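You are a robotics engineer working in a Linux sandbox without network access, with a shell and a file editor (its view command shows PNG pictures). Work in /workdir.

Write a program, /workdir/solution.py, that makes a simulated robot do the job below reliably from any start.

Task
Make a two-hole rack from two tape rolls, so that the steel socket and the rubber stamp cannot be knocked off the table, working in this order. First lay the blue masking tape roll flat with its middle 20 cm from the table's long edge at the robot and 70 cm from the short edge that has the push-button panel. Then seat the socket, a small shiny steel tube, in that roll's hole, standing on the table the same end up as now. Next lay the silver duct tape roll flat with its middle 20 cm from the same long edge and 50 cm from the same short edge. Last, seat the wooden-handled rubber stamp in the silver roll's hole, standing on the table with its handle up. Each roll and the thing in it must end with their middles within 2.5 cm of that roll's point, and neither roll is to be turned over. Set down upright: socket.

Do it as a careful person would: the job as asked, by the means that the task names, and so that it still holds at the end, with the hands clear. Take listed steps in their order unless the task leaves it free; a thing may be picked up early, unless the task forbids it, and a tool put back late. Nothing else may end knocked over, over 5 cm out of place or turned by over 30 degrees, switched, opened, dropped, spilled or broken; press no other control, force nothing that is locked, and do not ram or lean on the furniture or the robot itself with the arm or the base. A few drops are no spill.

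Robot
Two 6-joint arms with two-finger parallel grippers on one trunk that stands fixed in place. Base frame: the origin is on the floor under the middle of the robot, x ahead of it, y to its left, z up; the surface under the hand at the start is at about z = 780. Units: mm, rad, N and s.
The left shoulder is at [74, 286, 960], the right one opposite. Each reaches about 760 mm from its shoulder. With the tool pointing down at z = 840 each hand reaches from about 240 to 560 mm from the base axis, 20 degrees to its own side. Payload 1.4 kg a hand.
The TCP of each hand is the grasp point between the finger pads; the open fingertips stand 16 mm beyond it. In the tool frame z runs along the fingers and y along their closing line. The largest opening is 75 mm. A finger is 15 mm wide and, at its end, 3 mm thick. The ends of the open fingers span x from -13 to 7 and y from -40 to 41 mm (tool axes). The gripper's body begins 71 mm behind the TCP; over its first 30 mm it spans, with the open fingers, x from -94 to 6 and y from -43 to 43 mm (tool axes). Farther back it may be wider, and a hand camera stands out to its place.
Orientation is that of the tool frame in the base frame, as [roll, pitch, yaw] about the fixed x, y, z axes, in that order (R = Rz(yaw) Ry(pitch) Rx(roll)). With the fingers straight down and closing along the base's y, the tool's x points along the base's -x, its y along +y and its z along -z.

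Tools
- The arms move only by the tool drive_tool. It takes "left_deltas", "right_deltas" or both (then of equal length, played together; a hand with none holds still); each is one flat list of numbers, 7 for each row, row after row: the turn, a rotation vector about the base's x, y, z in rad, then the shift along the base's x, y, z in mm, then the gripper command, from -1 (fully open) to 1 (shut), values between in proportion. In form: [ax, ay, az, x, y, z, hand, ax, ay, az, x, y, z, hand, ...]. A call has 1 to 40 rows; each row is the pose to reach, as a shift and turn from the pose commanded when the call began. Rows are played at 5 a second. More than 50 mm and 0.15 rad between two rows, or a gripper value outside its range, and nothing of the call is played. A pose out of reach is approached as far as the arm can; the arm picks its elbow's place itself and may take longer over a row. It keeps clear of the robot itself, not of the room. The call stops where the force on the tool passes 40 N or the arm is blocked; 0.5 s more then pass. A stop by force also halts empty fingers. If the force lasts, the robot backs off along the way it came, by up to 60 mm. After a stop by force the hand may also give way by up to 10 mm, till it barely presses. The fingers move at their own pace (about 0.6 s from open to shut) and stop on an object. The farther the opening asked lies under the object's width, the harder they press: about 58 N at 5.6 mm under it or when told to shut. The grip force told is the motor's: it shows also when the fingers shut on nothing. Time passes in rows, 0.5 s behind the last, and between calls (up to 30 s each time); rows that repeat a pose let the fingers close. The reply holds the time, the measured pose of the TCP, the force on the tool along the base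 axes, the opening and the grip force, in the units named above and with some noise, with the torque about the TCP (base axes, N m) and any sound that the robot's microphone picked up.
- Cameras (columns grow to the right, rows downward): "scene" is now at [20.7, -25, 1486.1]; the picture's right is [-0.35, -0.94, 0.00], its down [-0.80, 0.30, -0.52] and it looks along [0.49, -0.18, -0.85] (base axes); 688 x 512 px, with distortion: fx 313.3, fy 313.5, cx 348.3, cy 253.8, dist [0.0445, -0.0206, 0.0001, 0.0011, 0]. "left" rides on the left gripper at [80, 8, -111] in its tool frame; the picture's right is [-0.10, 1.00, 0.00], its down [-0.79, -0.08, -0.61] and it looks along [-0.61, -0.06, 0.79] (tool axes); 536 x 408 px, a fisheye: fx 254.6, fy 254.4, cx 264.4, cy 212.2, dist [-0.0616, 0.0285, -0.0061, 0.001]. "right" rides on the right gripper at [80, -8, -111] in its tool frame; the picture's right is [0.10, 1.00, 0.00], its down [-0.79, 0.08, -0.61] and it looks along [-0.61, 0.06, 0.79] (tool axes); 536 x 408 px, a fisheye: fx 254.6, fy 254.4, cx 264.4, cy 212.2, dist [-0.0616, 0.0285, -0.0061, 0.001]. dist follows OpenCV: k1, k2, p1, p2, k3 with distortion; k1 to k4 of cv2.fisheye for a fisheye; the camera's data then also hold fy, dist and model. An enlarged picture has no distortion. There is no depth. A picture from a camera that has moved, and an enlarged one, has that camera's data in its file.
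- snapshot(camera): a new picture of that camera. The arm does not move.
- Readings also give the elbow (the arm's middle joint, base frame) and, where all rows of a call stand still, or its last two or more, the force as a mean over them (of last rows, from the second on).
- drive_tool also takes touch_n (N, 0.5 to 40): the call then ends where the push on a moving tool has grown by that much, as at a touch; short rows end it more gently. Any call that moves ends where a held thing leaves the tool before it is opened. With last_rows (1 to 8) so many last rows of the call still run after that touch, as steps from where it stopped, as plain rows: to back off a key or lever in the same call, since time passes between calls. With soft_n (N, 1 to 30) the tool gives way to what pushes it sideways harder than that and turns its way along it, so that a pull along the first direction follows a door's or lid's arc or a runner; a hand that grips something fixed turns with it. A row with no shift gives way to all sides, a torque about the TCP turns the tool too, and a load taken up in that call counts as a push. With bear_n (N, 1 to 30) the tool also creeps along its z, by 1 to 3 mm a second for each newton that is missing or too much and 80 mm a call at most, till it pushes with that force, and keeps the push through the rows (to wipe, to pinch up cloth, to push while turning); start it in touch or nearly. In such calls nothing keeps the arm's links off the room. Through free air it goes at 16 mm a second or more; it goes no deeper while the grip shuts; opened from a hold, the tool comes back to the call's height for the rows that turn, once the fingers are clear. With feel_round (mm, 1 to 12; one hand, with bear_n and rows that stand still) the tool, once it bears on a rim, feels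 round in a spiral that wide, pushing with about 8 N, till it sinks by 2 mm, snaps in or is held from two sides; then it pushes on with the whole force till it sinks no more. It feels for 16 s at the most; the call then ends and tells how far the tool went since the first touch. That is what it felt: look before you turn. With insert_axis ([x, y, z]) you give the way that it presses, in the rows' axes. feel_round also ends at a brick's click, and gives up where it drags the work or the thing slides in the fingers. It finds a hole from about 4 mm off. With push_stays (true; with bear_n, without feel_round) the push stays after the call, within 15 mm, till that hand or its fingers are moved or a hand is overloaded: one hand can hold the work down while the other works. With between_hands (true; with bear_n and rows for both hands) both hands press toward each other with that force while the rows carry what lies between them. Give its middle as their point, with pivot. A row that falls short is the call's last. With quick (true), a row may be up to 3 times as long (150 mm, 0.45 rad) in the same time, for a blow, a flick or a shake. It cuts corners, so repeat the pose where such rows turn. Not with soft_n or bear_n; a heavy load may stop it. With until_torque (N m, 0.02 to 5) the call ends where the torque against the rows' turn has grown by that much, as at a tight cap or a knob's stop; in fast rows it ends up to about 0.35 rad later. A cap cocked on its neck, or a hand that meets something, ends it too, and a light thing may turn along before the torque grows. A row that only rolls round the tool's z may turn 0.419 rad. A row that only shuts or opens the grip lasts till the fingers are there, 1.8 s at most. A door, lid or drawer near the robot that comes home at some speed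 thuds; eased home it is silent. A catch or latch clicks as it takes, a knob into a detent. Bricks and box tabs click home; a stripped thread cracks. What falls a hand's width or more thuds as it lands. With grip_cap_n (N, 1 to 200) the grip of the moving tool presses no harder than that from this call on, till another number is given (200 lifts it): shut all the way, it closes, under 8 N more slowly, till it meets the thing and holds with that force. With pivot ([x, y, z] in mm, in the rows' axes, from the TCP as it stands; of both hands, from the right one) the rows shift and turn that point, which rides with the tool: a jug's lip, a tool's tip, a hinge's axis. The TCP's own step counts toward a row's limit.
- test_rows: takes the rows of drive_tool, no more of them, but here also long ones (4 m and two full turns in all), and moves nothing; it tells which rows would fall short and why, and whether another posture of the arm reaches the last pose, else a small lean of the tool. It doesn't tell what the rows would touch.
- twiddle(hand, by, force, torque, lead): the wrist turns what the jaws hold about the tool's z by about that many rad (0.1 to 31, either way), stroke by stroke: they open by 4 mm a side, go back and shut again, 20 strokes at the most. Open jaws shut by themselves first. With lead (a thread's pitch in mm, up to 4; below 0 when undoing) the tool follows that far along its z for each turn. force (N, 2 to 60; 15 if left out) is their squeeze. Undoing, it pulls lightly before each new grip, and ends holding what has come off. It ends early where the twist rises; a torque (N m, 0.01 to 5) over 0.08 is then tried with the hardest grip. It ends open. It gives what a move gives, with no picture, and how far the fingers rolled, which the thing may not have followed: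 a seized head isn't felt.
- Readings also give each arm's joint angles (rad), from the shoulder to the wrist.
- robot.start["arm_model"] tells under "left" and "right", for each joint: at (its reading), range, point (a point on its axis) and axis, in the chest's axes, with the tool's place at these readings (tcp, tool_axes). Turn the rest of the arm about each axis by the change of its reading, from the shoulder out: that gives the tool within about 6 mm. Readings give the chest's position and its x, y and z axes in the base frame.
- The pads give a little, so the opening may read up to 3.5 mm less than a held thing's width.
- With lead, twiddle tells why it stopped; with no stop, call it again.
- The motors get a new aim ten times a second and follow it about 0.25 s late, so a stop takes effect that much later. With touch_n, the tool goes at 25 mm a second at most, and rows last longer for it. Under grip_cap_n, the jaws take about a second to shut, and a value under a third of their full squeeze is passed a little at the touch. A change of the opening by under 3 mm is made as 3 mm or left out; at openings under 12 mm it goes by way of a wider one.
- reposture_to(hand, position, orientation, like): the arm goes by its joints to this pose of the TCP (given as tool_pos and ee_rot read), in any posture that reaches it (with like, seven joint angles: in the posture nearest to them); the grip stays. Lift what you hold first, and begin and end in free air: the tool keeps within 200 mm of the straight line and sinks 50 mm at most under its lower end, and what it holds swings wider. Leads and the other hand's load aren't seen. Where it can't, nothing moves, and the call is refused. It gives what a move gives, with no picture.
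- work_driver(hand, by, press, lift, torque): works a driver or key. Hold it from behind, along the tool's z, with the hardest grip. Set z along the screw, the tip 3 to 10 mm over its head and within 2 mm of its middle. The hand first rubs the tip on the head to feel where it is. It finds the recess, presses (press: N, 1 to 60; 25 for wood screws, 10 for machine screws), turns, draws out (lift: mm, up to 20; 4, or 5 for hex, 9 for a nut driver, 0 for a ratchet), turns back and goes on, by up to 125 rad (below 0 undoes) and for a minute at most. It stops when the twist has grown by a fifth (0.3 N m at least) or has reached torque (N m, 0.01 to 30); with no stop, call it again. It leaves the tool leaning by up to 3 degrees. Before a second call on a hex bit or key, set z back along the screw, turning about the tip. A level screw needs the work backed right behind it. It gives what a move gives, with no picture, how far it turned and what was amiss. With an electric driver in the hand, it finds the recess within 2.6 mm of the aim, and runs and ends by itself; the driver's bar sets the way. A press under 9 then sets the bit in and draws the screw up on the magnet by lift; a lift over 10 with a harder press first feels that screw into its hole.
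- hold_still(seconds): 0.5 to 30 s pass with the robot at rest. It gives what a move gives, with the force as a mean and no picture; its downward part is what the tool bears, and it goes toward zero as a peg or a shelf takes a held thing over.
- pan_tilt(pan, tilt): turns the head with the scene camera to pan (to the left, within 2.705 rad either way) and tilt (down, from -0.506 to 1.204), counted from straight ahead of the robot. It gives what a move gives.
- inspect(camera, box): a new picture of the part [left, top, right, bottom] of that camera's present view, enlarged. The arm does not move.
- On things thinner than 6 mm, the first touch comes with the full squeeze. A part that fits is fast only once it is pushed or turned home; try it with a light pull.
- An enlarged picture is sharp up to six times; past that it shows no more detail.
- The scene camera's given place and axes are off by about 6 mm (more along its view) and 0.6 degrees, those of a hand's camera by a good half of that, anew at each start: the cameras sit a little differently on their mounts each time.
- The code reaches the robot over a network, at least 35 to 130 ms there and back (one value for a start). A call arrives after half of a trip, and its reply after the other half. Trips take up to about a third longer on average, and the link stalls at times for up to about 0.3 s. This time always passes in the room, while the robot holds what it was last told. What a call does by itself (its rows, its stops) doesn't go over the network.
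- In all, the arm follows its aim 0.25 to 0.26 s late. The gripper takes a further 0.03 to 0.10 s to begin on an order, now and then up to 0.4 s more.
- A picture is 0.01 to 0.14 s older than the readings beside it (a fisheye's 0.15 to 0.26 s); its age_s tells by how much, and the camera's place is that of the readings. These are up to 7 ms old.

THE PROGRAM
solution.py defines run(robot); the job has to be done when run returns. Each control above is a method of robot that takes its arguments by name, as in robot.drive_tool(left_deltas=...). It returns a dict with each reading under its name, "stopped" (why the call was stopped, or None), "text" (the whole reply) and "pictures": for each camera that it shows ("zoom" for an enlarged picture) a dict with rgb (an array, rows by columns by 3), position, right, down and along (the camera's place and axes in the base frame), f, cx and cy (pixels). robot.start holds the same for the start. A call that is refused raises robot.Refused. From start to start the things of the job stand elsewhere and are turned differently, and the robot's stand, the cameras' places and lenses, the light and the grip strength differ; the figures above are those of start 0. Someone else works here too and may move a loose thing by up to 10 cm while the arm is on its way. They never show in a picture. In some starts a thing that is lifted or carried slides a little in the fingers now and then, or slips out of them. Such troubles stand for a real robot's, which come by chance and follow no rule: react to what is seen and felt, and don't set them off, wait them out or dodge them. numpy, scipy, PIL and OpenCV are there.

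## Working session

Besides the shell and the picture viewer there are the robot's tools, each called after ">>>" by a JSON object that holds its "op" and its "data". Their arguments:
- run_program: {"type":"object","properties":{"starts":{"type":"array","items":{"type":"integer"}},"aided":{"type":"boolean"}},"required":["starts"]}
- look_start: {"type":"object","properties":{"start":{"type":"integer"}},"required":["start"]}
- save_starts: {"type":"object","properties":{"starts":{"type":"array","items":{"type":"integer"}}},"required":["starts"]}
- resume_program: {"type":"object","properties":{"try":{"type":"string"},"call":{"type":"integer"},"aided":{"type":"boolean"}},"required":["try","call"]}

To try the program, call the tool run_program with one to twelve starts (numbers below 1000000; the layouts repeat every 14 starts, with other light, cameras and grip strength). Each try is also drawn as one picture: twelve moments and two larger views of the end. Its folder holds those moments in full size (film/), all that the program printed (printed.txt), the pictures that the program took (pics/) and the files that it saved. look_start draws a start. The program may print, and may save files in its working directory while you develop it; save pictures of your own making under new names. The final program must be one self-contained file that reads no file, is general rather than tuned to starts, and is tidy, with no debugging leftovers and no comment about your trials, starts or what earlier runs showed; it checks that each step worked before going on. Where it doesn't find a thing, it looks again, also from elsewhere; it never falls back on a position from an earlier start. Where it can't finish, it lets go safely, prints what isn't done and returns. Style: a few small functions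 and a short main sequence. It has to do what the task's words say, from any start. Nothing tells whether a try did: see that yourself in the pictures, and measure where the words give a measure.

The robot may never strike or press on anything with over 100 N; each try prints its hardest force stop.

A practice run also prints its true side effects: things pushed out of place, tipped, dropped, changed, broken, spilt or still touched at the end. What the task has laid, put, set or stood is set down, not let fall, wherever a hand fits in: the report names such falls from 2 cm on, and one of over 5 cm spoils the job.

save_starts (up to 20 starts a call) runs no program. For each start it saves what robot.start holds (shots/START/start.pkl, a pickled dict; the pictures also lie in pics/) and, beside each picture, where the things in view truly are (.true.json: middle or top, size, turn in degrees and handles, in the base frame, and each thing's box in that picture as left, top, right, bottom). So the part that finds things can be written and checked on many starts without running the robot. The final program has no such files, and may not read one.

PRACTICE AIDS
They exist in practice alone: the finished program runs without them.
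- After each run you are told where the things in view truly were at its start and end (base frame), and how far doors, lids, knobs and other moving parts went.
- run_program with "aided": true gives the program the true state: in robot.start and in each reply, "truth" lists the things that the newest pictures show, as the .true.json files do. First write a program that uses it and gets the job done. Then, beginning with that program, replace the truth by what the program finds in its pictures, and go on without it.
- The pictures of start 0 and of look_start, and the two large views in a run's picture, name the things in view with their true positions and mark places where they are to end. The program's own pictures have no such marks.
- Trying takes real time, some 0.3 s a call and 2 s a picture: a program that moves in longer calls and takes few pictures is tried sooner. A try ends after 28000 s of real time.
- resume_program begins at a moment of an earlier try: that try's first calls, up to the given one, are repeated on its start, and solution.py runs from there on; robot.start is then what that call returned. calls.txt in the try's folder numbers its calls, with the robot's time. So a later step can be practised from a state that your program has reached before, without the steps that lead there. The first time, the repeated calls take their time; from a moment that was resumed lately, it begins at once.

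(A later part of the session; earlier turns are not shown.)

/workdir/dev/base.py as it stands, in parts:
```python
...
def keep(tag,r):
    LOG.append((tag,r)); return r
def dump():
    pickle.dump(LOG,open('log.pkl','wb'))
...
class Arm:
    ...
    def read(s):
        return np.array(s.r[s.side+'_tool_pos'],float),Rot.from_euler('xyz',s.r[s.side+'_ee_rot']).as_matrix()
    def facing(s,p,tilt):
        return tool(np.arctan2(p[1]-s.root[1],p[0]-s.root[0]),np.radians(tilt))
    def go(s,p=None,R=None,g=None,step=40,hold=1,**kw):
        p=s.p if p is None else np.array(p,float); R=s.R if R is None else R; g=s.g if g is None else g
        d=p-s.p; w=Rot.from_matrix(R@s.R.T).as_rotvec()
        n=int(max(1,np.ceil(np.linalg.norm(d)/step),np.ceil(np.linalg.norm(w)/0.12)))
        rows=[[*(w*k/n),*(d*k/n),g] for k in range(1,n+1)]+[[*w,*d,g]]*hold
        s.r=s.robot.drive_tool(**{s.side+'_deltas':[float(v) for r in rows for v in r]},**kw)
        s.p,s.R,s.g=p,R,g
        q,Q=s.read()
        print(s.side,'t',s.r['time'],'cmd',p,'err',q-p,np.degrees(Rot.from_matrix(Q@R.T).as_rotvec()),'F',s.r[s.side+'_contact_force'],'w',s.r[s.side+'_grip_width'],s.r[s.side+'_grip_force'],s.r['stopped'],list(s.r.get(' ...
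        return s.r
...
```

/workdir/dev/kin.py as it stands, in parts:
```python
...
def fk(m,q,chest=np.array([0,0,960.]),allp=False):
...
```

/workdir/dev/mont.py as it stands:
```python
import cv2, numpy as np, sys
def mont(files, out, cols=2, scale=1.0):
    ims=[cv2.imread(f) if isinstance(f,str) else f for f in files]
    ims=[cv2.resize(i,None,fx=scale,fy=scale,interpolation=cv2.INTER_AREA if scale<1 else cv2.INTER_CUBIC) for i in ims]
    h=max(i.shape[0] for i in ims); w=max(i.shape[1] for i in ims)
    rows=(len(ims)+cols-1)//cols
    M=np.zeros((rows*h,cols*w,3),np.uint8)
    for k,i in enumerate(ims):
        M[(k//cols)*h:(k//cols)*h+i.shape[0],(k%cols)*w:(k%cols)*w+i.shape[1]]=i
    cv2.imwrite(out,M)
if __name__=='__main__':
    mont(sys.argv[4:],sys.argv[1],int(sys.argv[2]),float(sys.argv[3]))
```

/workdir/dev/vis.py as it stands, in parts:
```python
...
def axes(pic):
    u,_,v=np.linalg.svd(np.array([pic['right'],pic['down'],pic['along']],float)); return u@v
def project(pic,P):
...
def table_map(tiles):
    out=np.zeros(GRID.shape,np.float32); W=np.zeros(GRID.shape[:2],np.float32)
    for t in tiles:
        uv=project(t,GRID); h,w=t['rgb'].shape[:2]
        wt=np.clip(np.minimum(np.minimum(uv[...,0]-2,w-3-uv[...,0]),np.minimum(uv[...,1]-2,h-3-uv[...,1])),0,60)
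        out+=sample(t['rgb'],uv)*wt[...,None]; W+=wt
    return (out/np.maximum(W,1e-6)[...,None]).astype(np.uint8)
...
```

View /workdir/dev/reg2.png

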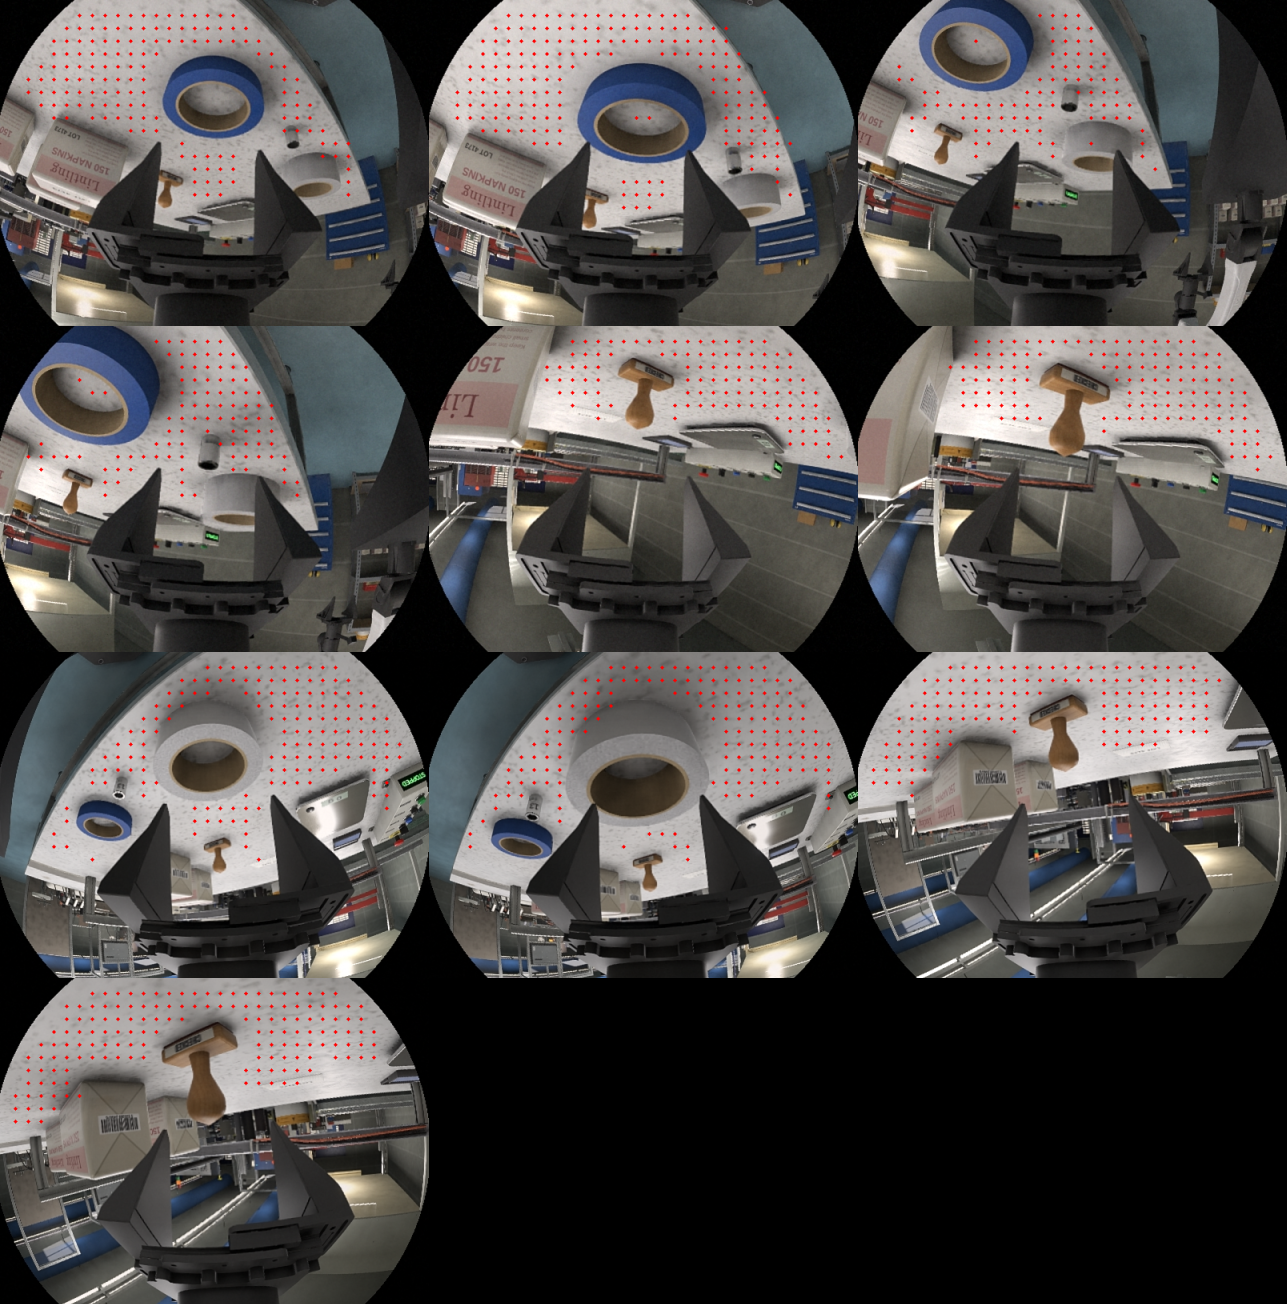

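View /workdir/dev/map13.png

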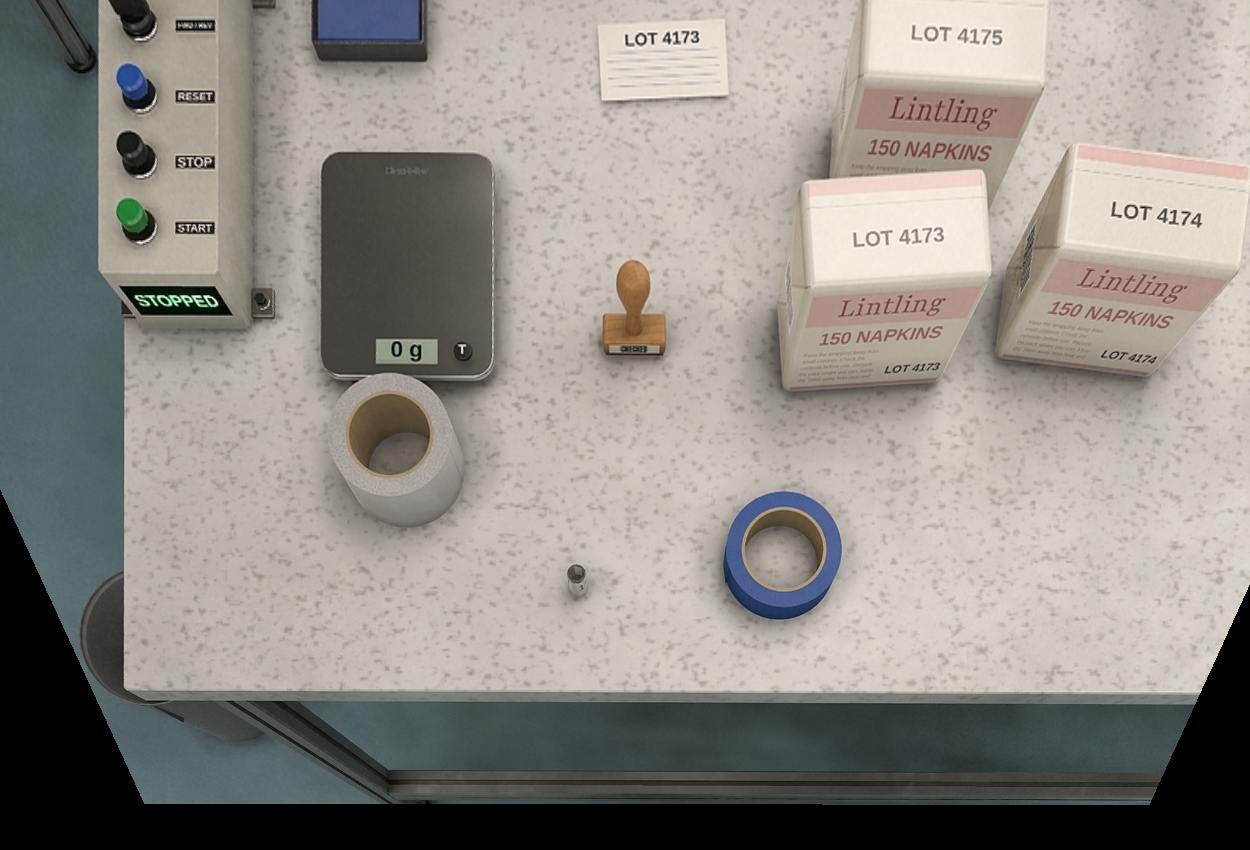

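```bash
cd /workdir; cat > dev/t2.py <<'E'
import sys,time,re; sys.path.insert(0,'dev')
from vis import *
from mont import mont
from kin import fk,ik
ims=[]
for s in (2,13):
    L=pickle.load(open(f'runs/004_start{s}/log.pkl','rb'))
    for t,r in L:
        if t.startswith('scene ') and ('rubber' in t or 'socket' in t): ims.append(r['pictures']['zoom']['rgb'][...,::-1])
mont(ims,'dev/m1.png',3,0.75)
for i in range(0,20,3):
    s=pickle.load(open(f'shots/{i}/start.pkl','rb'))
    for c in ('left','right'):
        p=s['pictures'][c]; R=Rot.from_euler('xyz',s[c+'_ee_rot']).as_matrix(); t=np.array(s[c+'_tool_pos'])
        print(i,c,R.T@(p['position']-t),(axes(p)@R)[2],p['f'],p['cx'],p['cy'],p['dist'],p['rgb'].shape, s['pictures']['scene']['f'],s['pictures']['scene']['rgb'].shape)
# joint errors
for s in (2,13):
    L=pickle.load(open(f'runs/004_start{s}/log.pkl','rb')); st=L[0][1]
    for t,r in L:
        if t.startswith('hand '):
            c,=r['pictures']; rd=r['read']; m=st['arm_model'][c]; q=np.array(rd[c+'_joint angles']); T,A=fk(m,q)
            P=np.array(rd[c+'_tool_pos']); R=Rot.from_euler('xyz',rd[c+'_ee_rot']).as_matrix()
            print(c,q,T-P,np.degrees(Rot.from_matrix(A@R.T).as_rotvec()))
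E
python3 dev/t2.py
```

```text
0 left [  80.81    7.95 -110.2 ] [-0.61 -0.06  0.79] 254.6 264.4 212.2 [-0.06  0.03 -0.01  0.  ] (408, 536, 3) 313.3 (512, 688, 3)
0 right [  80.08   -8.18 -111.02] [-0.61  0.06  0.79] 254.6 264.4 212.2 [-0.06  0.03 -0.01  0.  ] (408, 536, 3) 313.3 (512, 688, 3)
3 left [  80.81    8.14 -110.31] [-0.61 -0.06  0.79] 254.6 264.4 212.2 [-0.06  0.03 -0.01  0.  ] (408, 536, 3) 279.0 (512, 688, 3)
3 right [  80.1    -8.04 -111.38] [-0.61  0.06  0.79] 254.6 264.4 212.2 [-0.06  0.03 -0.01  0.  ] (408, 536, 3) 279.0 (512, 688, 3)
6 left [  80.07    7.8  -110.49] [-0.61 -0.06  0.79] 254.6 264.4 212.2 [-0.06  0.03 -0.01  0.  ] (408, 536, 3) 314.2 (512, 688, 3)
6 right [  80.6    -7.84 -111.18] [-0.61  0.06  0.79] 254.6 264.4 212.2 [-0.06  0.03 -0.01  0.  ] (408, 536, 3) 314.2 (512, 688, 3)
9 left [  80.59    7.52 -110.23] [-0.61 -0.06  0.79] 254.6 264.4 212.2 [-0.06  0.03 -0.01  0.  ] (408, 536, 3) 357.7 (512, 688, 3)
9 right [  80.42   -7.86 -111.28] [-0.61  0.06  0.79] 254.6 264.4 212.2 [-0.06  0.03 -0.01  0.  ] (408, 536, 3) 357.7 (512, 688, 3)
12 left [  80.55    7.79 -110.19] [-0.61 -0.06  0.79] 254.6 264.4 212.2 [-0.06  0.03 -0.01  0.  ] (408, 536, 3) 345.2 (512, 688, 3)
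12 right [  80.33   -7.75 -110.89] [-0.61  0.06  0.79] 254.6 264.4 212.2 [-0.06  0.03 -0.01  0.  ] (408, 536, 3) 345.2 (512, 688, 3)
15 left [  80.34    7.58 -110.77] [-0.61 -0.06  0.79] 254.6 264.4 212.2 [-0.06  0.03 -0.01  0.  ] (408, 536, 3) 324.4 (512, 688, 3)
15 right [  80.11   -7.66 -110.97] [-0.61  0.06  0.79] 254.6 264.4 212.2 [-0.06  0.03 -0.01  0.  ] (408, 536, 3) 324.4 (512, 688, 3)
18 left [  80.23    7.14 -110.58] [-0.61 -0.06  0.79] 254.6 264.4 212.2 [-0.06  0.03 -0.01  0.  ] (408, 536, 3) 286.9 (512, 688, 3)
18 right [  80.25   -7.68 -110.94] [-0.61  0.06  0.79] 254.6 264.4 212.2 [-0.06  0.03 -0.01  0.  ] (408, 536, 3) 286.9 (512, 688, 3)
right [0.59 0.03 0.   2.18 0.48 1.58 0.01] [ 0.32 -0.32 -0.03] [-0.06 -0.01 -0.09]
right [0.59 0.21 0.   2.2  0.29 1.58 0.  ] [ 0.51 -0.15  0.09] [ 0.05 -0.08  0.01]
right [0.87 0.05 0.   2.24 0.23 1.57 0.  ] [ 0.07 -0.41 -0.34] [-0.06 -0.04  0.06]
right [0.87 0.26 0.   2.21 0.06 1.57 0.  ] [-0.2   0.12 -0.1 ] [-0.    0.03  0.12]
right [ 0.49  0.49  0.    1.8  -0.18  1.57 -0.01] [ 0.64 -0.45  0.76] [ 0.05 -0.08 -0.1 ]
right [ 0.49  0.69  0.    1.61 -0.18  1.57 -0.01] [-0.16  0.23 -0.46] [-0.    0.03  0.07]
left [ 0.48 -0.12  0.    2.23  0.59  1.57  0.  ] [-0.23 -0.34 -0.01] [-0.06  0.06 -0.05]
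left [0.48 0.05 0.   2.28 0.37 1.57 0.  ] [-0.37  0.47 -0.44] [0.08 0.11 0.  ]
left [ 0.51  0.51  0.    1.77 -0.16  1.58  0.01] [0.17 0.22 0.07] [ 0.   -0.04 -0.02]
left [ 0.51  0.72  0.    1.56 -0.17  1.58  0.01] [-0.19  0.04  0.11] [-0.   -0.04 -0.02]
right [0.41 0.21 0.   1.96 0.52 1.58 0.01] [0.13 0.08 0.14] [ 0.03 -0.08  0.02]
right [0.41 0.38 0.   1.97 0.36 1.58 0.01] [ 0.05 -0.22  0.05] [-0.01 -0.04 -0.1 ]
right [0.8  0.39 0.   1.81 0.32 1.57 0.  ] [-0.17  0.12 -0.18] [-0.01  0.03  0.05]
right [0.8  0.56 0.   1.76 0.22 1.57 0.  ] [ 0.54 -0.27  0.27] [ 0.01 -0.12 -0.02]
right [ 0.48  0.66  0.    1.52 -0.07  1.57 -0.  ] [ 0.62 -0.29  0.83] [ 0.08 -0.12 -0.09]
right [ 0.48  0.88  0.    1.25 -0.02  1.57 -0.  ] [0.11 0.43 0.51] [ 0.08 -0.12  0.03]
left [0.13 0.42 0.   1.59 0.68 1.57 0.  ] [-0.01 -0.23  0.04] [-0.06  0.02 -0.1 ]
left [0.13 0.56 0.   1.6  0.55 1.57 0.  ] [-0.4   0.22 -0.4 ] [-0.06  0.02  0.01]
left [ 0.45  0.63  0.    1.57 -0.08  1.57  0.01] [-0.48 -0.34 -0.22] [-0.01  0.03 -0.05]
left [ 0.45  0.85  0.    1.31 -0.04  1.57  0.01] [-0.57  0.06 -0.76] [ 0.09  0.11 -0.08]
```

View /workdir/dev/m1.png

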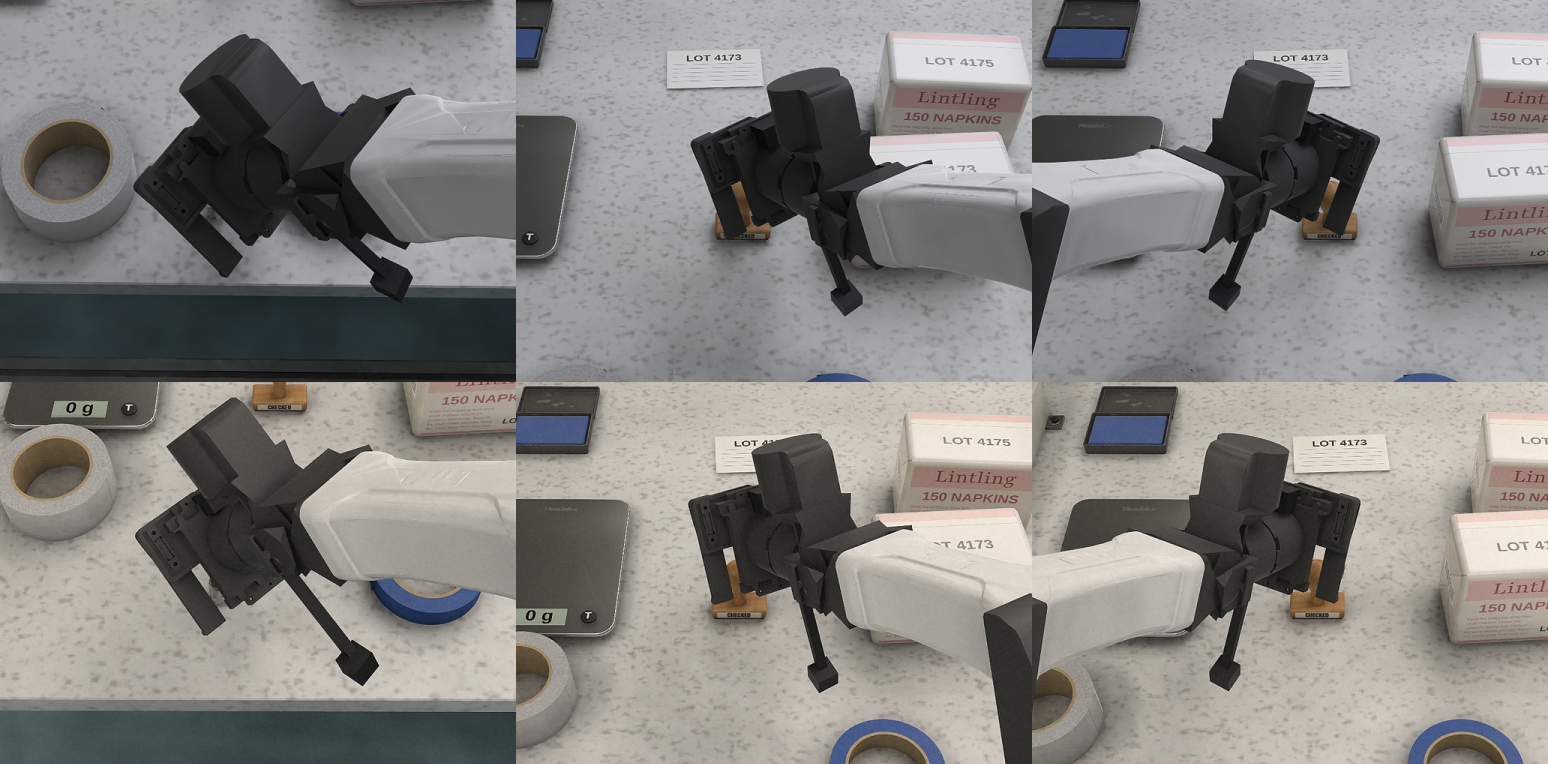

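```bash
cd /workdir; cat > dev/e3.py <<'E'
class Chain:
    def __init__(s,robot,side):
        m=robot.start['arm_model'][side]; live=[i for i,a in enumerate(m['axis']) if any(a)]
        s.at,s.lim,s.axis,s.point=(np.array(m[k],float)[live] for k in ('at','range','axis','point'))
        s.axis/=np.linalg.norm(s.axis,axis=1,keepdims=True)
        chest=np.array(robot.start['chest position']); s.point+=chest; s.tcp=m['tcp']+chest; s.R0=Rot.from_matrix(np.array(m['tool_axes']).T).as_matrix()
    def fk(s,q):
        R=np.eye(3); t=np.zeros(3); A=[];P=[]
        for a,p,Ri in zip(s.axis,s.point,Rot.from_rotvec(s.axis*(q-s.at)[:,None]).as_matrix()):
            A.append(R@a); P.append(R@p+t); t=R@(p-Ri@p)+t; R=R@Ri
        T=R@s.tcp+t
        return T,R@s.R0,np.vstack([np.cross(A,T-P).T,200*np.array(A).T])
    def ik(s,p,R,q):
        for _ in range(40):
            T,Q,J=s.fk(q); e=np.r_[p-T,200*Rot.from_matrix(R@Q.T).as_rotvec()]
            if np.linalg.norm(e)<.02: break
            d=np.linalg.solve(J.T@J+25*np.eye(6),J.T@e); q=np.clip(q+d/max(1,np.abs(d).max()/.4),*s.lim.T)
        return q
def run(robot):
    out=[]
    for side in ('left','right'):
        A=Arm(robot,side); C=Chain(robot,side); sg=1 if side=='left' else -1
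        for p,tilt in (([330,250*sg,930],20),([520,200*sg,950],35),([680,200*sg,960],58)):
            A.go(p,A.facing(p,tilt)); q0=C.ik(A.p,A.R,C.at)
            for d,hold in ((.04,1),(.05,1),(.053,1),(.056,3),(.04,1),(.03,1),(.02,1),(-.02,1),(-.023,1),(-.026,3),(-.026,5),(0,1),(0.003,1),(.04,0)):
                q=q0+d*np.array([1,-1,-1,1,1,1]); T,Q,_=C.fk(q); r=A.go(T,Q,hold=hold)
                qm=C.ik(*A.read(),q); out.append((side,p,d,q,qm,r))
        p=[150,560*sg,1020]; A.go([400,300*sg,1020],A.facing([400,300*sg],20)); A.go(p,A.facing(p,10))
    pickle.dump(out,open('log.pkl','wb'))
E
sed -i "s/^        print(s.side,'t'/        note(s.side,'t'/" dev/base.py
sed -i "s/^def dump():/def note(*a):\n    print(*a,file=open('notes.txt','a'))\ndef dump():/" dev/base.py
cat dev/base.py dev/e3.py > solution.py
```

```text
(no output)
```

>>> {"op": "run_program", "data": {"starts": [4,6]}}

```text
start 4: the program ran to its end; ended at 118 s after 94 calls; force stops 0; side effects: none; picture: runs/005_start4/film.png
truly, at the start (base frame, mm): masking tape middle [458.0, -267.0, 792.0], turned 114.0 degrees; white table front strip top [485.0, -300.0, 780.0], turned -90.0 degrees; socket middle [515.0, 144.0, 794.0], turned -14.0 degrees; duct tape middle [482.0, 289.0, 804.0], turned 112.0 degrees; rubber stamp middle [681.0, 82.0, 819.0], turned -90.0 degrees; kitchen scale tare button middle [684.0, 225.0, 799.0], slid to -0.0 (shut 0.0, open 2.0)
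truly, at the end (base frame, mm): masking tape middle [458.0, -267.0, 792.0], turned 114.0 degrees; white table front strip top [485.0, -300.0, 780.0], turned -90.0 degrees; socket middle [515.0, 144.0, 794.0], turned -14.0 degrees; duct tape middle [482.0, 289.0, 804.0], turned 112.0 degrees; rubber stamp middle [681.0, 82.0, 819.0], turned -90.0 degrees
truly, parts that move: kitchen scale tare button slides from 0 (shut) to 2 (open) mm: -0 at the start, -0 to -0 on the way, -0 at the end; belt start button slides from 0 (shut) to 4 (open) mm: -0 at the start, -0 to -0 on the way, -0 at the end; belt stop button slides from 0 (shut) to 4 (open) mm: -0 at the start, -0 to -0 on the way, -0 at the end; belt direction switch turns from 0 (shut) to 90 (open) degrees: 0 at the start, 0 to 0 on the way, 0 at the end

start 6: the program ran to its end; ended at 112 s after 94 calls; force stops 0; side effects: none; picture: runs/005_start6/film.png
truly, at the start (base frame, mm): masking tape middle [417.0, 0.0, 792.0], turned -79.0 degrees; white table front strip top [485.0, -250.0, 780.0], turned -90.0 degrees; socket middle [560.0, 140.0, 794.0], turned -127.0 degrees; duct tape middle [469.0, 311.0, 804.0], turned 65.0 degrees; rubber stamp middle [628.0, 243.0, 819.0], turned -90.0 degrees
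truly, at the end (base frame, mm): masking tape middle [417.0, 0.0, 792.0], turned -79.0 degrees; white table front strip top [485.0, -250.0, 780.0], turned -90.0 degrees; socket middle [560.0, 140.0, 794.0], turned -127.0 degrees; duct tape middle [469.0, 311.0, 804.0], turned 65.0 degrees; rubber stamp middle [628.0, 243.0, 819.0], turned -90.0 degrees
truly, parts that move: belt start button slides from 0 (shut) to 4 (open) mm: -0 at the start, -0 to -0 on the way, -0 at the end; belt stop button slides from 0 (shut) to 4 (open) mm: -0 at the start, -0 to -0 on the way, -0 at the end; belt reset button slides from 0 (shut) to 4 (open) mm: -0 at the start, -0 to -0 on the way, -0 at the end; belt direction switch turns from 0 (shut) to 90 (open) degrees: 0 at the start, 0 to 0 on the way, 0 at the end
```

```bash
cd /workdir; python3 - <<'E'
import pickle,numpy as np
np.set_printoptions(precision=1,suppress=True,linewidth=170)
for s in (4,6):
    O=pickle.load(open(f'runs/005_start{s}/log.pkl','rb'))
    if s==4:
        for side,p,d,q,qm,r in O[14:42]: print(side,p[0],f'{d:6.3f}',(q-qm)*1000*np.array([1,-1,-1,1,1,1]))
    for k in range(0,len(O),14):
        e=np.array([(q-qm)*1000*np.array([1,-1,-1,1,1,1]) for side,p,d,q,qm,r in O[k:k+14]])
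        print(s,O[k][0],O[k][1][0],'half',(e[[0,1,2,3]].mean(0)-e[[7,8,9]].mean(0))/2,'mid',(e[[0,1,2,3]].mean(0)+e[[7,8,9]].mean(0))/2)
E
```

```text
left 520  0.040 [ 3.  12.3 22.2  9.9  5.9  4.8]
left 520  0.050 [ 0.1  8.6 14.4  8.7  0.4  5. ]
left 520  0.053 [ 2.7 12.4  4.   0.1  3.1  7.7]
left 520  0.056 [ 5.1 13.1  8.3  3.9  6.   1.6]
left 520  0.040 [-4.8 -1.3 -5.  -2.1 -1.7 -3.1]
left 520  0.030 [ -4.2 -10.1  -0.8   0.5  -5.3 -10.2]
left 520  0.020 [ -1.  -13.7  -1.8  -0.7  -3.1  -6. ]
left 520 -0.020 [ 0.7 -8.6 -6.7 -7.4 -0.6 -4.1]
left 520 -0.023 [ -2.4 -12.9   1.   -1.   -3.6  -7.2]
left 520 -0.026 [ -2.3 -15.    1.5   1.3  -4.9  -7.7]
left 520 -0.026 [ -2.3 -14.9   2.1   2.1  -4.9  -7.7]
left 520  0.000 [5.3 9.3 9.1 1.5 2.8 6.5]
left 520  0.003 [ 5.7 12.5  8.9  2.6  6.5  9. ]
left 520  0.040 [ 6.8 12.6  8.5  5.5  7.9  4.1]
left 680  0.040 [ 6.6 22.4 11.2  3.2  3.8  1. ]
left 680  0.050 [ 8.  19.   7.7  5.4 12.7  7.9]
left 680  0.053 [ 5.6 16.5  8.   8.1  6.2  2.8]
left 680  0.056 [ 5.5 19.1  7.9  3.5  6.6  4.4]
left 680  0.040 [-3.8  1.7  1.2  2.5 -2.  -7.1]
left 680  0.030 [-1.  -6.5 -3.7 -1.5 -0.9 -3.5]
left 680  0.020 [ -4.4 -13.6  -4.9  -4.   -9.   -6.9]
left 680 -0.020 [  0.7 -12.8   3.3   3.1  -4.7  -4.8]
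left 680 -0.023 [  0.1 -11.    0.8  -3.7   1.2  -6.3]
left 680 -0.026 [ -1.  -12.8  -0.7  -4.9  -0.2  -8.2]
left 680 -0.026 [ -0.8 -12.8  -0.3  -4.6  -0.   -8.1]
left 680  0.000 [ 6.2 12.6 11.5  4.7  3.3  6.5]
left 680  0.003 [ 2.9 15.7  9.3  4.7  3.3  8.8]
left 680  0.040 [ 1.  20.2  5.5  6.2  3.7  1.9]
4 left 330 half [4.6 8.5 6.2 2.9 5.  4.2] mid [2.8 0.6 2.6 0.7 2.8 1.7]
4 left 520 half [ 2.1 11.9  6.8  4.   3.5  5.6] mid [ 0.7 -0.3  5.4  1.6  0.4 -0.8]
4 left 680 half [ 3.2 15.7  3.8  3.4  4.3  5.2] mid [ 3.2  3.5  4.9  1.6  3.1 -1.2]
4 right 330 half [3.6 7.3 4.4 1.7 7.7 4.7] mid [-1.4  2.4  1.6 -0.9 -0.7 -0.9]
4 right 520 half [ 3.1 13.4  2.7  2.4  3.9  5.4] mid [0.3 4.5 2.7 2.  1.6 1.7]
4 right 680 half [ 4.8 16.4  4.3  0.9  6.6  5.5] mid [-0.4  1.9  1.6 -0.6 -2.6  0.1]
6 left 330 half [2.9 7.5 3.8 3.6 4.5 5. ] mid [ 1.  -3.   4.6  1.   0.9  0.7]
6 left 520 half [ 5.6  8.8  4.1 -0.4  6.9  6.3] mid [-1.5  2.3  1.5  0.5 -2.6 -0.6]
6 left 680 half [ 4.6 12.1  7.   5.2  5.   5.5] mid [ 1.8 -3.5  4.7 -1.2  2.4 -0.6]
6 right 330 half [ 2.5 12.5  4.3  6.2  4.5  3.6] mid [-4.2  4.4 -0.7 -0.1 -2.2 -3.8]
6 right 520 half [ 3.  10.5  6.1  2.6  4.4  3.2] mid [-2.8  0.7  3.9 -0.5 -1.8 -3.7]
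6 right 680 half [ 5.1 13.2  8.5  4.9  6.4  6.7] mid [ 1.4 -3.9 11.7  2.6  1.5  0.8]
```

```bash
cd /workdir; cat > dev/t3.py <<'E'
import sys,time,re; sys.path.insert(0,'dev')
from vis import *
from mont import mont
ims=[]
def crop(p,c,mm=35,out=220):
    u,v=project(p,c); s=np.linalg.norm(project(p,np.array(c)+np.array(p['right'])*mm)-[u,v])
    M=np.array([[out/2/s,0,out/2-u*out/2/s],[0,out/2/s,out/2-v*out/2/s]])
    return cv2.warpAffine(p['rgb'][...,::-1],M,(out,out),flags=cv2.INTER_CUBIC)
for s in (2,5,10,13):
    L=pickle.load(open(f'runs/004_start{s}/log.pkl','rb'))
    T={t['name']:t for t in L[1][1]['truth']}; c=T['socket']['centre']
    tiles=[r['pictures']['zoom'] for t,r in L if t=='tile']
    t=min(tiles,key=lambda p:np.linalg.norm(project(p,c)-[344,256])); ims.append(crop(t,c))
    for t,r in L:
        if t in('zoom socket','hand socket','handzoom socket'): ims.append(crop(list(r['pictures'].values())[0],c,45))
mont(ims,'dev/m1.png',6,1)
E
python3 dev/t3.py
```

```text
(no output)
```

View /workdir/dev/m1.png

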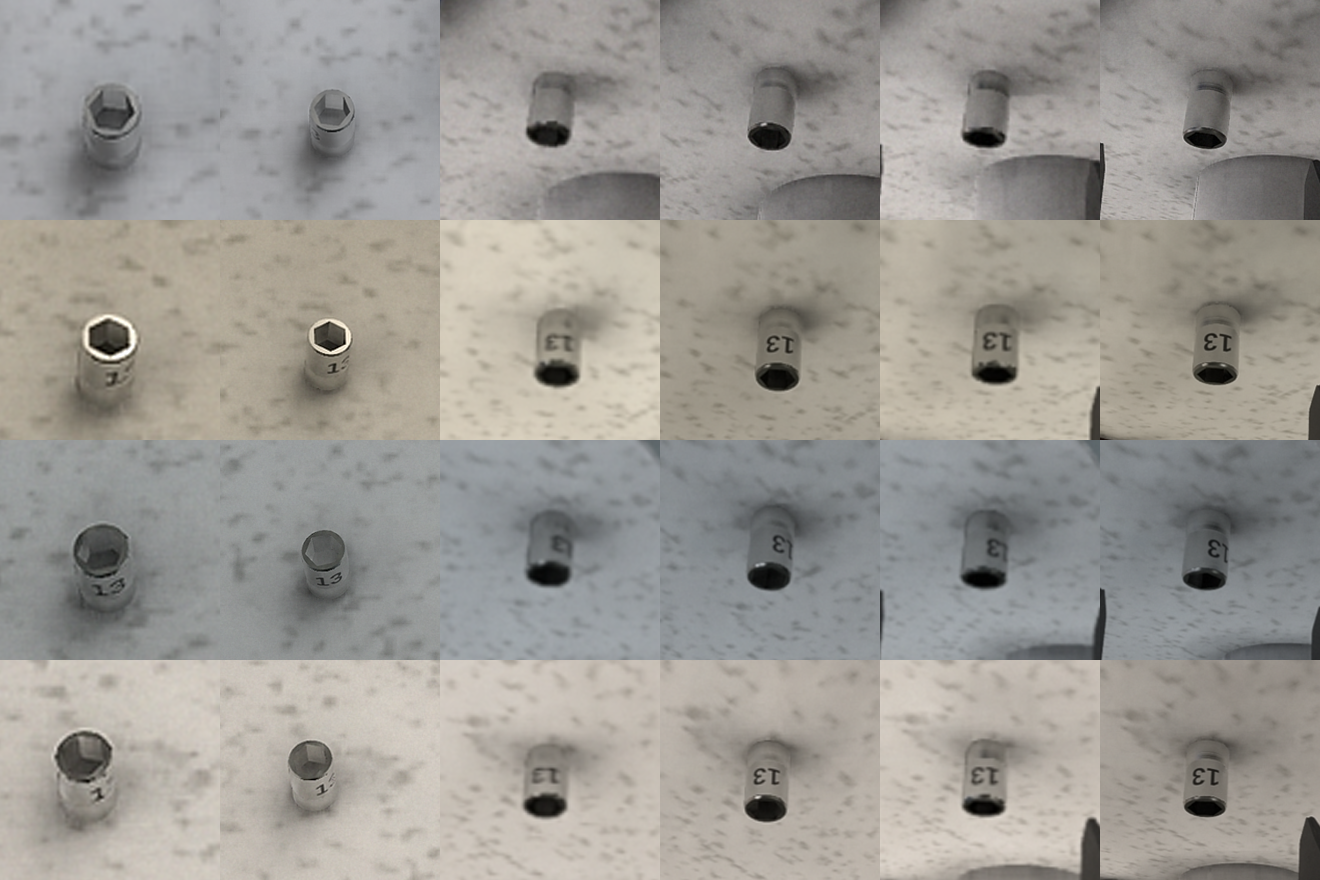

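```bash
cd /workdir; cat > dev/e4.py <<'E'
def enlarge(robot,cam,pic,P):
    uv=project(pic,P); h,w=pic['rgb'].shape[:2]
    lo=np.clip(uv.min(0),0,[w,h]); hi=np.clip(uv.max(0),0,[w,h])
    return robot.inspect(camera=cam,box=[int(v) for v in (*lo,*hi)])
def run(robot):
    keep('start',robot.start)
    L,R=Arm(robot,'left'),Arm(robot,'right')
    for A in (L,R):
        keep('tips '+A.side,robot.inspect(camera=A.side,box=[170,130,366,250]))
    p=[150,600,1020]; L.go([300,300,1020]); r=L.go(p,L.facing(p,10))
    p=[150,-560,1020]; R.go([300,-300,1020]); R.go(p,R.facing(p,10))
    robot.pan_tilt(pan=0.0,tilt=0.92)
    r=keep('scene',robot.snapshot(camera='scene'))
    sc=r['pictures']['scene']
    for x0,x1 in ((220,530),(500,1000)):
        for y0,y1 in ((-600,-160),(-200,240),(200,660)):
            keep('tile',enlarge(robot,'scene',sc,[[x,y,780] for x in (x0,x1) for y in (y0,y1)]))
    dump()
E
cat dev/base.py dev/e4.py > solution.py
```

```text
(no output)
```

>>> {"op": "run_program", "data": {"starts": [14,15,16,17,18,19,20,21,22,23,24,25], "aided": true}}

```text
start 14: the program ran to its end; ended at 12 s after 14 calls; force stops 0; side effects: none; picture: runs/006_start14/film.png
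truly, at the start (base frame, mm): masking tape middle [338.0, -340.0, 792.0], turned -30.0 degrees; white table front strip top [385.0, -350.0, 780.0], turned -90.0 degrees; socket middle [293.0, -210.0, 794.0], turned -99.0 degrees; duct tape middle [346.0, 151.0, 804.0], turned 148.0 degrees; rubber stamp middle [681.0, -128.0, 819.0], turned -90.0 degrees; white box middle [610.0, -369.0, 837.0], turned -86.0 degrees; kitchen scale tare button middle [584.0, 175.0, 799.0], slid to -0.0 (shut 0.0, open 2.0)
truly, at the end (base frame, mm): masking tape middle [338.0, -340.0, 792.0], turned -30.0 degrees; white table front strip top [385.0, -350.0, 780.0], turned -90.0 degrees; socket middle [293.0, -210.0, 794.0], turned -99.0 degrees; duct tape middle [346.0, 151.0, 804.0], turned 148.0 degrees; rubber stamp middle [681.0, -128.0, 819.0], turned -90.0 degrees
truly, parts that move: kitchen scale tare button slides from 0 (shut) to 2 (open) mm: -0 at the start, -0 to -0 on the way, -0 at the end; belt start button slides from 0 (shut) to 4 (open) mm: -0 at the start, -0 to -0 on the way, -0 at the end

start 15: the program ran to its end; ended at 12 s after 14 calls; force stops 0; side effects: none; picture: runs/006_start15/film.png
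truly, at the start (base frame, mm): masking tape middle [459.0, -308.0, 792.0], turned 114.0 degrees; white table front strip top [435.0, -300.0, 780.0], turned -90.0 degrees; socket middle [365.0, -52.0, 794.0], turned 9.0 degrees; duct tape middle [535.0, 117.0, 804.0], turned -92.0 degrees; rubber stamp middle [679.0, -192.0, 819.0], turned -90.0 degrees; kitchen scale tare button middle [634.0, 225.0, 799.0], slid to -0.0 (shut 0.0, open 2.0)
truly, at the end (base frame, mm): masking tape middle [459.0, -308.0, 792.0], turned 114.0 degrees; white table front strip top [435.0, -300.0, 780.0], turned -90.0 degrees; socket middle [365.0, -52.0, 794.0], turned 9.0 degrees; duct tape middle [535.0, 117.0, 804.0], turned -92.0 degrees; rubber stamp middle [679.0, -192.0, 819.0], turned -90.0 degrees
truly, parts that move: kitchen scale tare button slides from 0 (shut) to 2 (open) mm: -0 at the start, -0 to -0 on the way, -0 at the end

start 16: the program ran to its end; ended at 12 s after 14 calls; force stops 0; side effects: none; picture: runs/006_start16/film.png
truly, at the start (base frame, mm): masking tape middle [361.0, -100.0, 792.0], turned 110.0 degrees; white table front strip top [385.0, -300.0, 780.0], turned -90.0 degrees; socket middle [326.0, 15.0, 794.0], turned -157.0 degrees; duct tape middle [353.0, 147.0, 804.0], turned 64.0 degrees; rubber stamp middle [612.0, -8.0, 819.0], turned -90.0 degrees; white box middle [630.0, -424.0, 837.0], turned -97.0 degrees; kitchen scale middle [670.0, 280.0, 789.0], turned -90.0 degrees
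truly, at the end (base frame, mm): masking tape middle [361.0, -100.0, 792.0], turned 110.0 degrees; white table front strip top [385.0, -300.0, 780.0], turned -90.0 degrees; socket middle [326.0, 15.0, 794.0], turned -157.0 degrees; duct tape middle [353.0, 147.0, 804.0], turned 64.0 degrees; rubber stamp middle [612.0, -8.0, 819.0], turned -90.0 degrees
truly, parts that move: belt start button slides from 0 (shut) to 4 (open) mm: -0 at the start, -0 to -0 on the way, -0 at the end

start 17: the program ran to its end; ended at 13 s after 14 calls; force stops 0; side effects: none; picture: runs/006_start17/film.png
truly, at the start (base frame, mm): masking tape middle [435.0, -252.0, 792.0], turned 76.0 degrees; white table front strip top [435.0, -300.0, 780.0], turned -90.0 degrees; socket middle [415.0, 59.0, 794.0], turned 28.0 degrees; duct tape middle [435.0, 231.0, 804.0], turned -73.0 degrees; rubber stamp middle [701.0, -88.0, 819.0], turned -90.0 degrees; white box middle [660.0, -230.0, 837.0], turned -86.0 degrees
truly, at the end (base frame, mm): masking tape middle [435.0, -252.0, 792.0], turned 76.0 degrees; white table front strip top [435.0, -300.0, 780.0], turned -90.0 degrees; socket middle [415.0, 59.0, 794.0], turned 28.0 degrees; duct tape middle [435.0, 231.0, 804.0], turned -73.0 degrees; rubber stamp middle [701.0, -88.0, 819.0], turned -90.0 degrees

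start 18: the program ran to its end; ended at 12 s after 14 calls; force stops 0; side effects: none; picture: runs/006_start18/film.png
truly, at the start (base frame, mm): masking tape middle [458.0, -267.0, 792.0], turned 114.0 degrees; white table front strip top [485.0, -300.0, 780.0], turned -90.0 degrees; socket middle [515.0, 144.0, 794.0], turned -14.0 degrees; duct tape middle [482.0, 289.0, 804.0], turned 112.0 degrees; rubber stamp middle [681.0, 82.0, 819.0], turned -90.0 degrees
truly, at the end (base frame, mm): masking tape middle [458.0, -267.0, 792.0], turned 114.0 degrees; white table front strip top [485.0, -300.0, 780.0], turned -90.0 degrees; socket middle [515.0, 144.0, 794.0], turned -14.0 degrees; duct tape middle [482.0, 289.0, 804.0], turned 112.0 degrees; rubber stamp middle [681.0, 82.0, 819.0], turned -90.0 degrees

start 19: the program ran to its end; ended at 12 s after 14 calls; force stops 0; side effects: none; picture: runs/006_start19/film.png
truly, at the start (base frame, mm): masking tape middle [507.0, -202.0, 792.0], turned 17.0 degrees; white table front strip top [485.0, -350.0, 780.0], turned -90.0 degrees; socket middle [488.0, -62.0, 794.0], turned -61.0 degrees; duct tape middle [461.0, 192.0, 804.0], turned 130.0 degrees; rubber stamp middle [697.0, -33.0, 819.0], turned -90.0 degrees
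truly, at the end (base frame, mm): masking tape middle [507.0, -202.0, 792.0], turned 17.0 degrees; white table front strip top [485.0, -350.0, 780.0], turned -90.0 degrees; socket middle [488.0, -62.0, 794.0], turned -61.0 degrees; duct tape middle [461.0, 192.0, 804.0], turned 130.0 degrees; rubber stamp middle [697.0, -33.0, 819.0], turned -90.0 degrees

start 20: the program ran to its end; ended at 11 s after 14 calls; force stops 0; side effects: none; picture: runs/006_start20/film.png
truly, at the start (base frame, mm): masking tape middle [417.0, 0.0, 792.0], turned -79.0 degrees; white table front strip top [485.0, -250.0, 780.0], turned -90.0 degrees; socket middle [560.0, 140.0, 794.0], turned -127.0 degrees; duct tape middle [469.0, 311.0, 804.0], turned 65.0 degrees; rubber stamp middle [628.0, 243.0, 819.0], turned -90.0 degrees
truly, at the end (base frame, mm): masking tape middle [417.0, 0.0, 792.0], turned -79.0 degrees; white table front strip top [485.0, -250.0, 780.0], turned -90.0 degrees; socket middle [560.0, 140.0, 794.0], turned -127.0 degrees; duct tape middle [469.0, 311.0, 804.0], turned 65.0 degrees; rubber stamp middle [628.0, 243.0, 819.0], turned -90.0 degrees

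start 21: the program ran to its end; ended at 12 s after 14 calls; force stops 0; side effects: none; picture: runs/006_start21/film.png
truly, at the start (base frame, mm): masking tape middle [493.0, -279.0, 792.0], turned 30.0 degrees; white table front strip top [435.0, -300.0, 780.0], turned -90.0 degrees; socket middle [430.0, 163.0, 794.0], turned 116.0 degrees; duct tape middle [491.0, 264.0, 804.0], turned 163.0 degrees; rubber stamp middle [686.0, 69.0, 819.0], turned -90.0 degrees
truly, at the end (base frame, mm): masking tape middle [493.0, -279.0, 792.0], turned 30.0 degrees; white table front strip top [435.0, -300.0, 780.0], turned -90.0 degrees; socket middle [430.0, 163.0, 794.0], turned 116.0 degrees; duct tape middle [491.0, 264.0, 804.0], turned 163.0 degrees; rubber stamp middle [686.0, 69.0, 819.0], turned -90.0 degrees
truly, parts that move: kitchen scale tare button slides from 0 (shut) to 2 (open) mm: -0 at the start, -0 to -0 on the way, -0 at the end

start 22: the program ran to its end; ended at 12 s after 14 calls; force stops 0; side effects: none; picture: runs/006_start22/film.png
truly, at the start (base frame, mm): masking tape middle [482.0, -258.0, 792.0], turned 112.0 degrees; white table front strip top [435.0, -350.0, 780.0], turned -90.0 degrees; socket middle [333.0, -87.0, 794.0], turned 131.0 degrees; duct tape middle [419.0, 164.0, 804.0], turned -179.0 degrees; rubber stamp middle [672.0, -120.0, 819.0], turned -90.0 degrees
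truly, at the end (base frame, mm): masking tape middle [482.0, -258.0, 792.0], turned 112.0 degrees; white table front strip top [435.0, -350.0, 780.0], turned -90.0 degrees; socket middle [333.0, -87.0, 794.0], turned 131.0 degrees; duct tape middle [419.0, 164.0, 804.0], turned -179.0 degrees; rubber stamp middle [672.0, -120.0, 819.0], turned -90.0 degrees

start 23: the program ran to its end; ended at 12 s after 14 calls; force stops 0; side effects: none; picture: runs/006_start23/film.png
truly, at the start (base frame, mm): masking tape middle [350.0, -243.0, 792.0], turned 114.0 degrees; white table front strip top [385.0, -250.0, 780.0], turned -90.0 degrees; socket middle [388.0, 97.0, 794.0], turned 157.0 degrees; duct tape middle [420.0, 294.0, 804.0], turned -144.0 degrees; rubber stamp middle [669.0, 48.0, 819.0], turned -90.0 degrees; kitchen scale tare button middle [584.0, 275.0, 799.0], slid to -0.0 (shut 0.0, open 2.0); white box middle [610.0, -168.0, 837.0], turned -86.0 degrees; kitchen scale middle [670.0, 330.0, 789.0], turned -90.0 degrees
truly, at the end (base frame, mm): masking tape middle [350.0, -243.0, 792.0], turned 114.0 degrees; white table front strip top [385.0, -250.0, 780.0], turned -90.0 degrees; socket middle [388.0, 97.0, 794.0], turned 157.0 degrees; duct tape middle [420.0, 294.0, 804.0], turned -144.0 degrees; rubber stamp middle [669.0, 48.0, 819.0], turned -90.0 degrees
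truly, parts that move: kitchen scale tare button slides from 0 (shut) to 2 (open) mm: -0 at the start, -0 to -0 on the way, -0 at the end

start 24: the program ran to its end; ended at 12 s after 14 calls; force stops 0; side effects: none; picture: runs/006_start24/film.png
truly, at the start (base frame, mm): masking tape middle [514.0, -192.0, 792.0], turned 128.0 degrees; white table front strip top [435.0, -250.0, 780.0], turned -90.0 degrees; socket middle [366.0, 82.0, 794.0], turned -76.0 degrees; duct tape middle [435.0, 291.0, 804.0], turned 90.0 degrees; rubber stamp middle [658.0, 127.0, 819.0], turned -90.0 degrees; white box middle [660.0, -88.0, 837.0], turned -86.0 degrees
truly, at the end (base frame, mm): masking tape middle [514.0, -192.0, 792.0], turned 128.0 degrees; white table front strip top [435.0, -250.0, 780.0], turned -90.0 degrees; socket middle [366.0, 82.0, 794.0], turned -76.0 degrees; duct tape middle [435.0, 291.0, 804.0], turned 90.0 degrees; rubber stamp middle [658.0, 127.0, 819.0], turned -90.0 degrees
truly, parts that move: kitchen scale tare button slides from 0 (shut) to 2 (open) mm: -0 at the start, -0 to -0 on the way, -0 at the end

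start 25: the program ran to its end; ended at 11 s after 14 calls; force stops 0; side effects: none; picture: runs/006_start25/film.png
truly, at the start (base frame, mm): masking tape middle [403.0, -297.0, 792.0], turned 63.0 degrees; white table front strip top [435.0, -300.0, 780.0], turned -90.0 degrees; socket middle [399.0, 15.0, 794.0], turned -57.0 degrees; duct tape middle [359.0, 268.0, 804.0], turned -168.0 degrees; rubber stamp middle [748.0, 114.0, 819.0], turned -90.0 degrees; white box middle [660.0, -230.0, 837.0], turned -86.0 degrees; kitchen scale tare button middle [634.0, 225.0, 799.0], slid to -0.0 (shut 0.0, open 2.0)
truly, at the end (base frame, mm): masking tape middle [403.0, -297.0, 792.0], turned 63.0 degrees; white table front strip top [435.0, -300.0, 780.0], turned -90.0 degrees; socket middle [399.0, 15.0, 794.0], turned -57.0 degrees; duct tape middle [359.0, 268.0, 804.0], turned -168.0 degrees; rubber stamp middle [748.0, 114.0, 819.0], turned -90.0 degrees
truly, parts that move: kitchen scale tare button slides from 0 (shut) to 2 (open) mm: -0 at the start, -0 to -0 on the way, -0 at the end
```

```bash
cd /workdir; cat > dev/t4.py <<'E'
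import sys,time,re; sys.path.insert(0,'dev')
from vis import *
from mont import mont
ims=[];tips=[]
for s in range(14,26):
    L=pickle.load(open(f'runs/006_start{s}/log.pkl','rb'))
    tiles=[r['pictures']['zoom'] for t,r in L if t=='tile']
    M=table_map(tiles); ims.append(M[::-1,::-1,::-1])
    if s<17: tips+=[r['pictures']['zoom']['rgb'][...,::-1] for t,r in L if t.startswith('tips')]
    if s==14: print([(t['rgb'].shape,t['f']) for t in tiles])
mont(ims,'dev/m1.png',3,0.42); mont(tips,'dev/m2.png',3,0.9)
E
python3 dev/t4.py
```

```text
[((510, 688, 3), 983.8), ((510, 688, 3), 1056.6), ((510, 688, 3), 922.3), ((510, 688, 3), 1213.5), ((510, 688, 3), 1326.1), ((510, 688, 3), 1135.6)]
```

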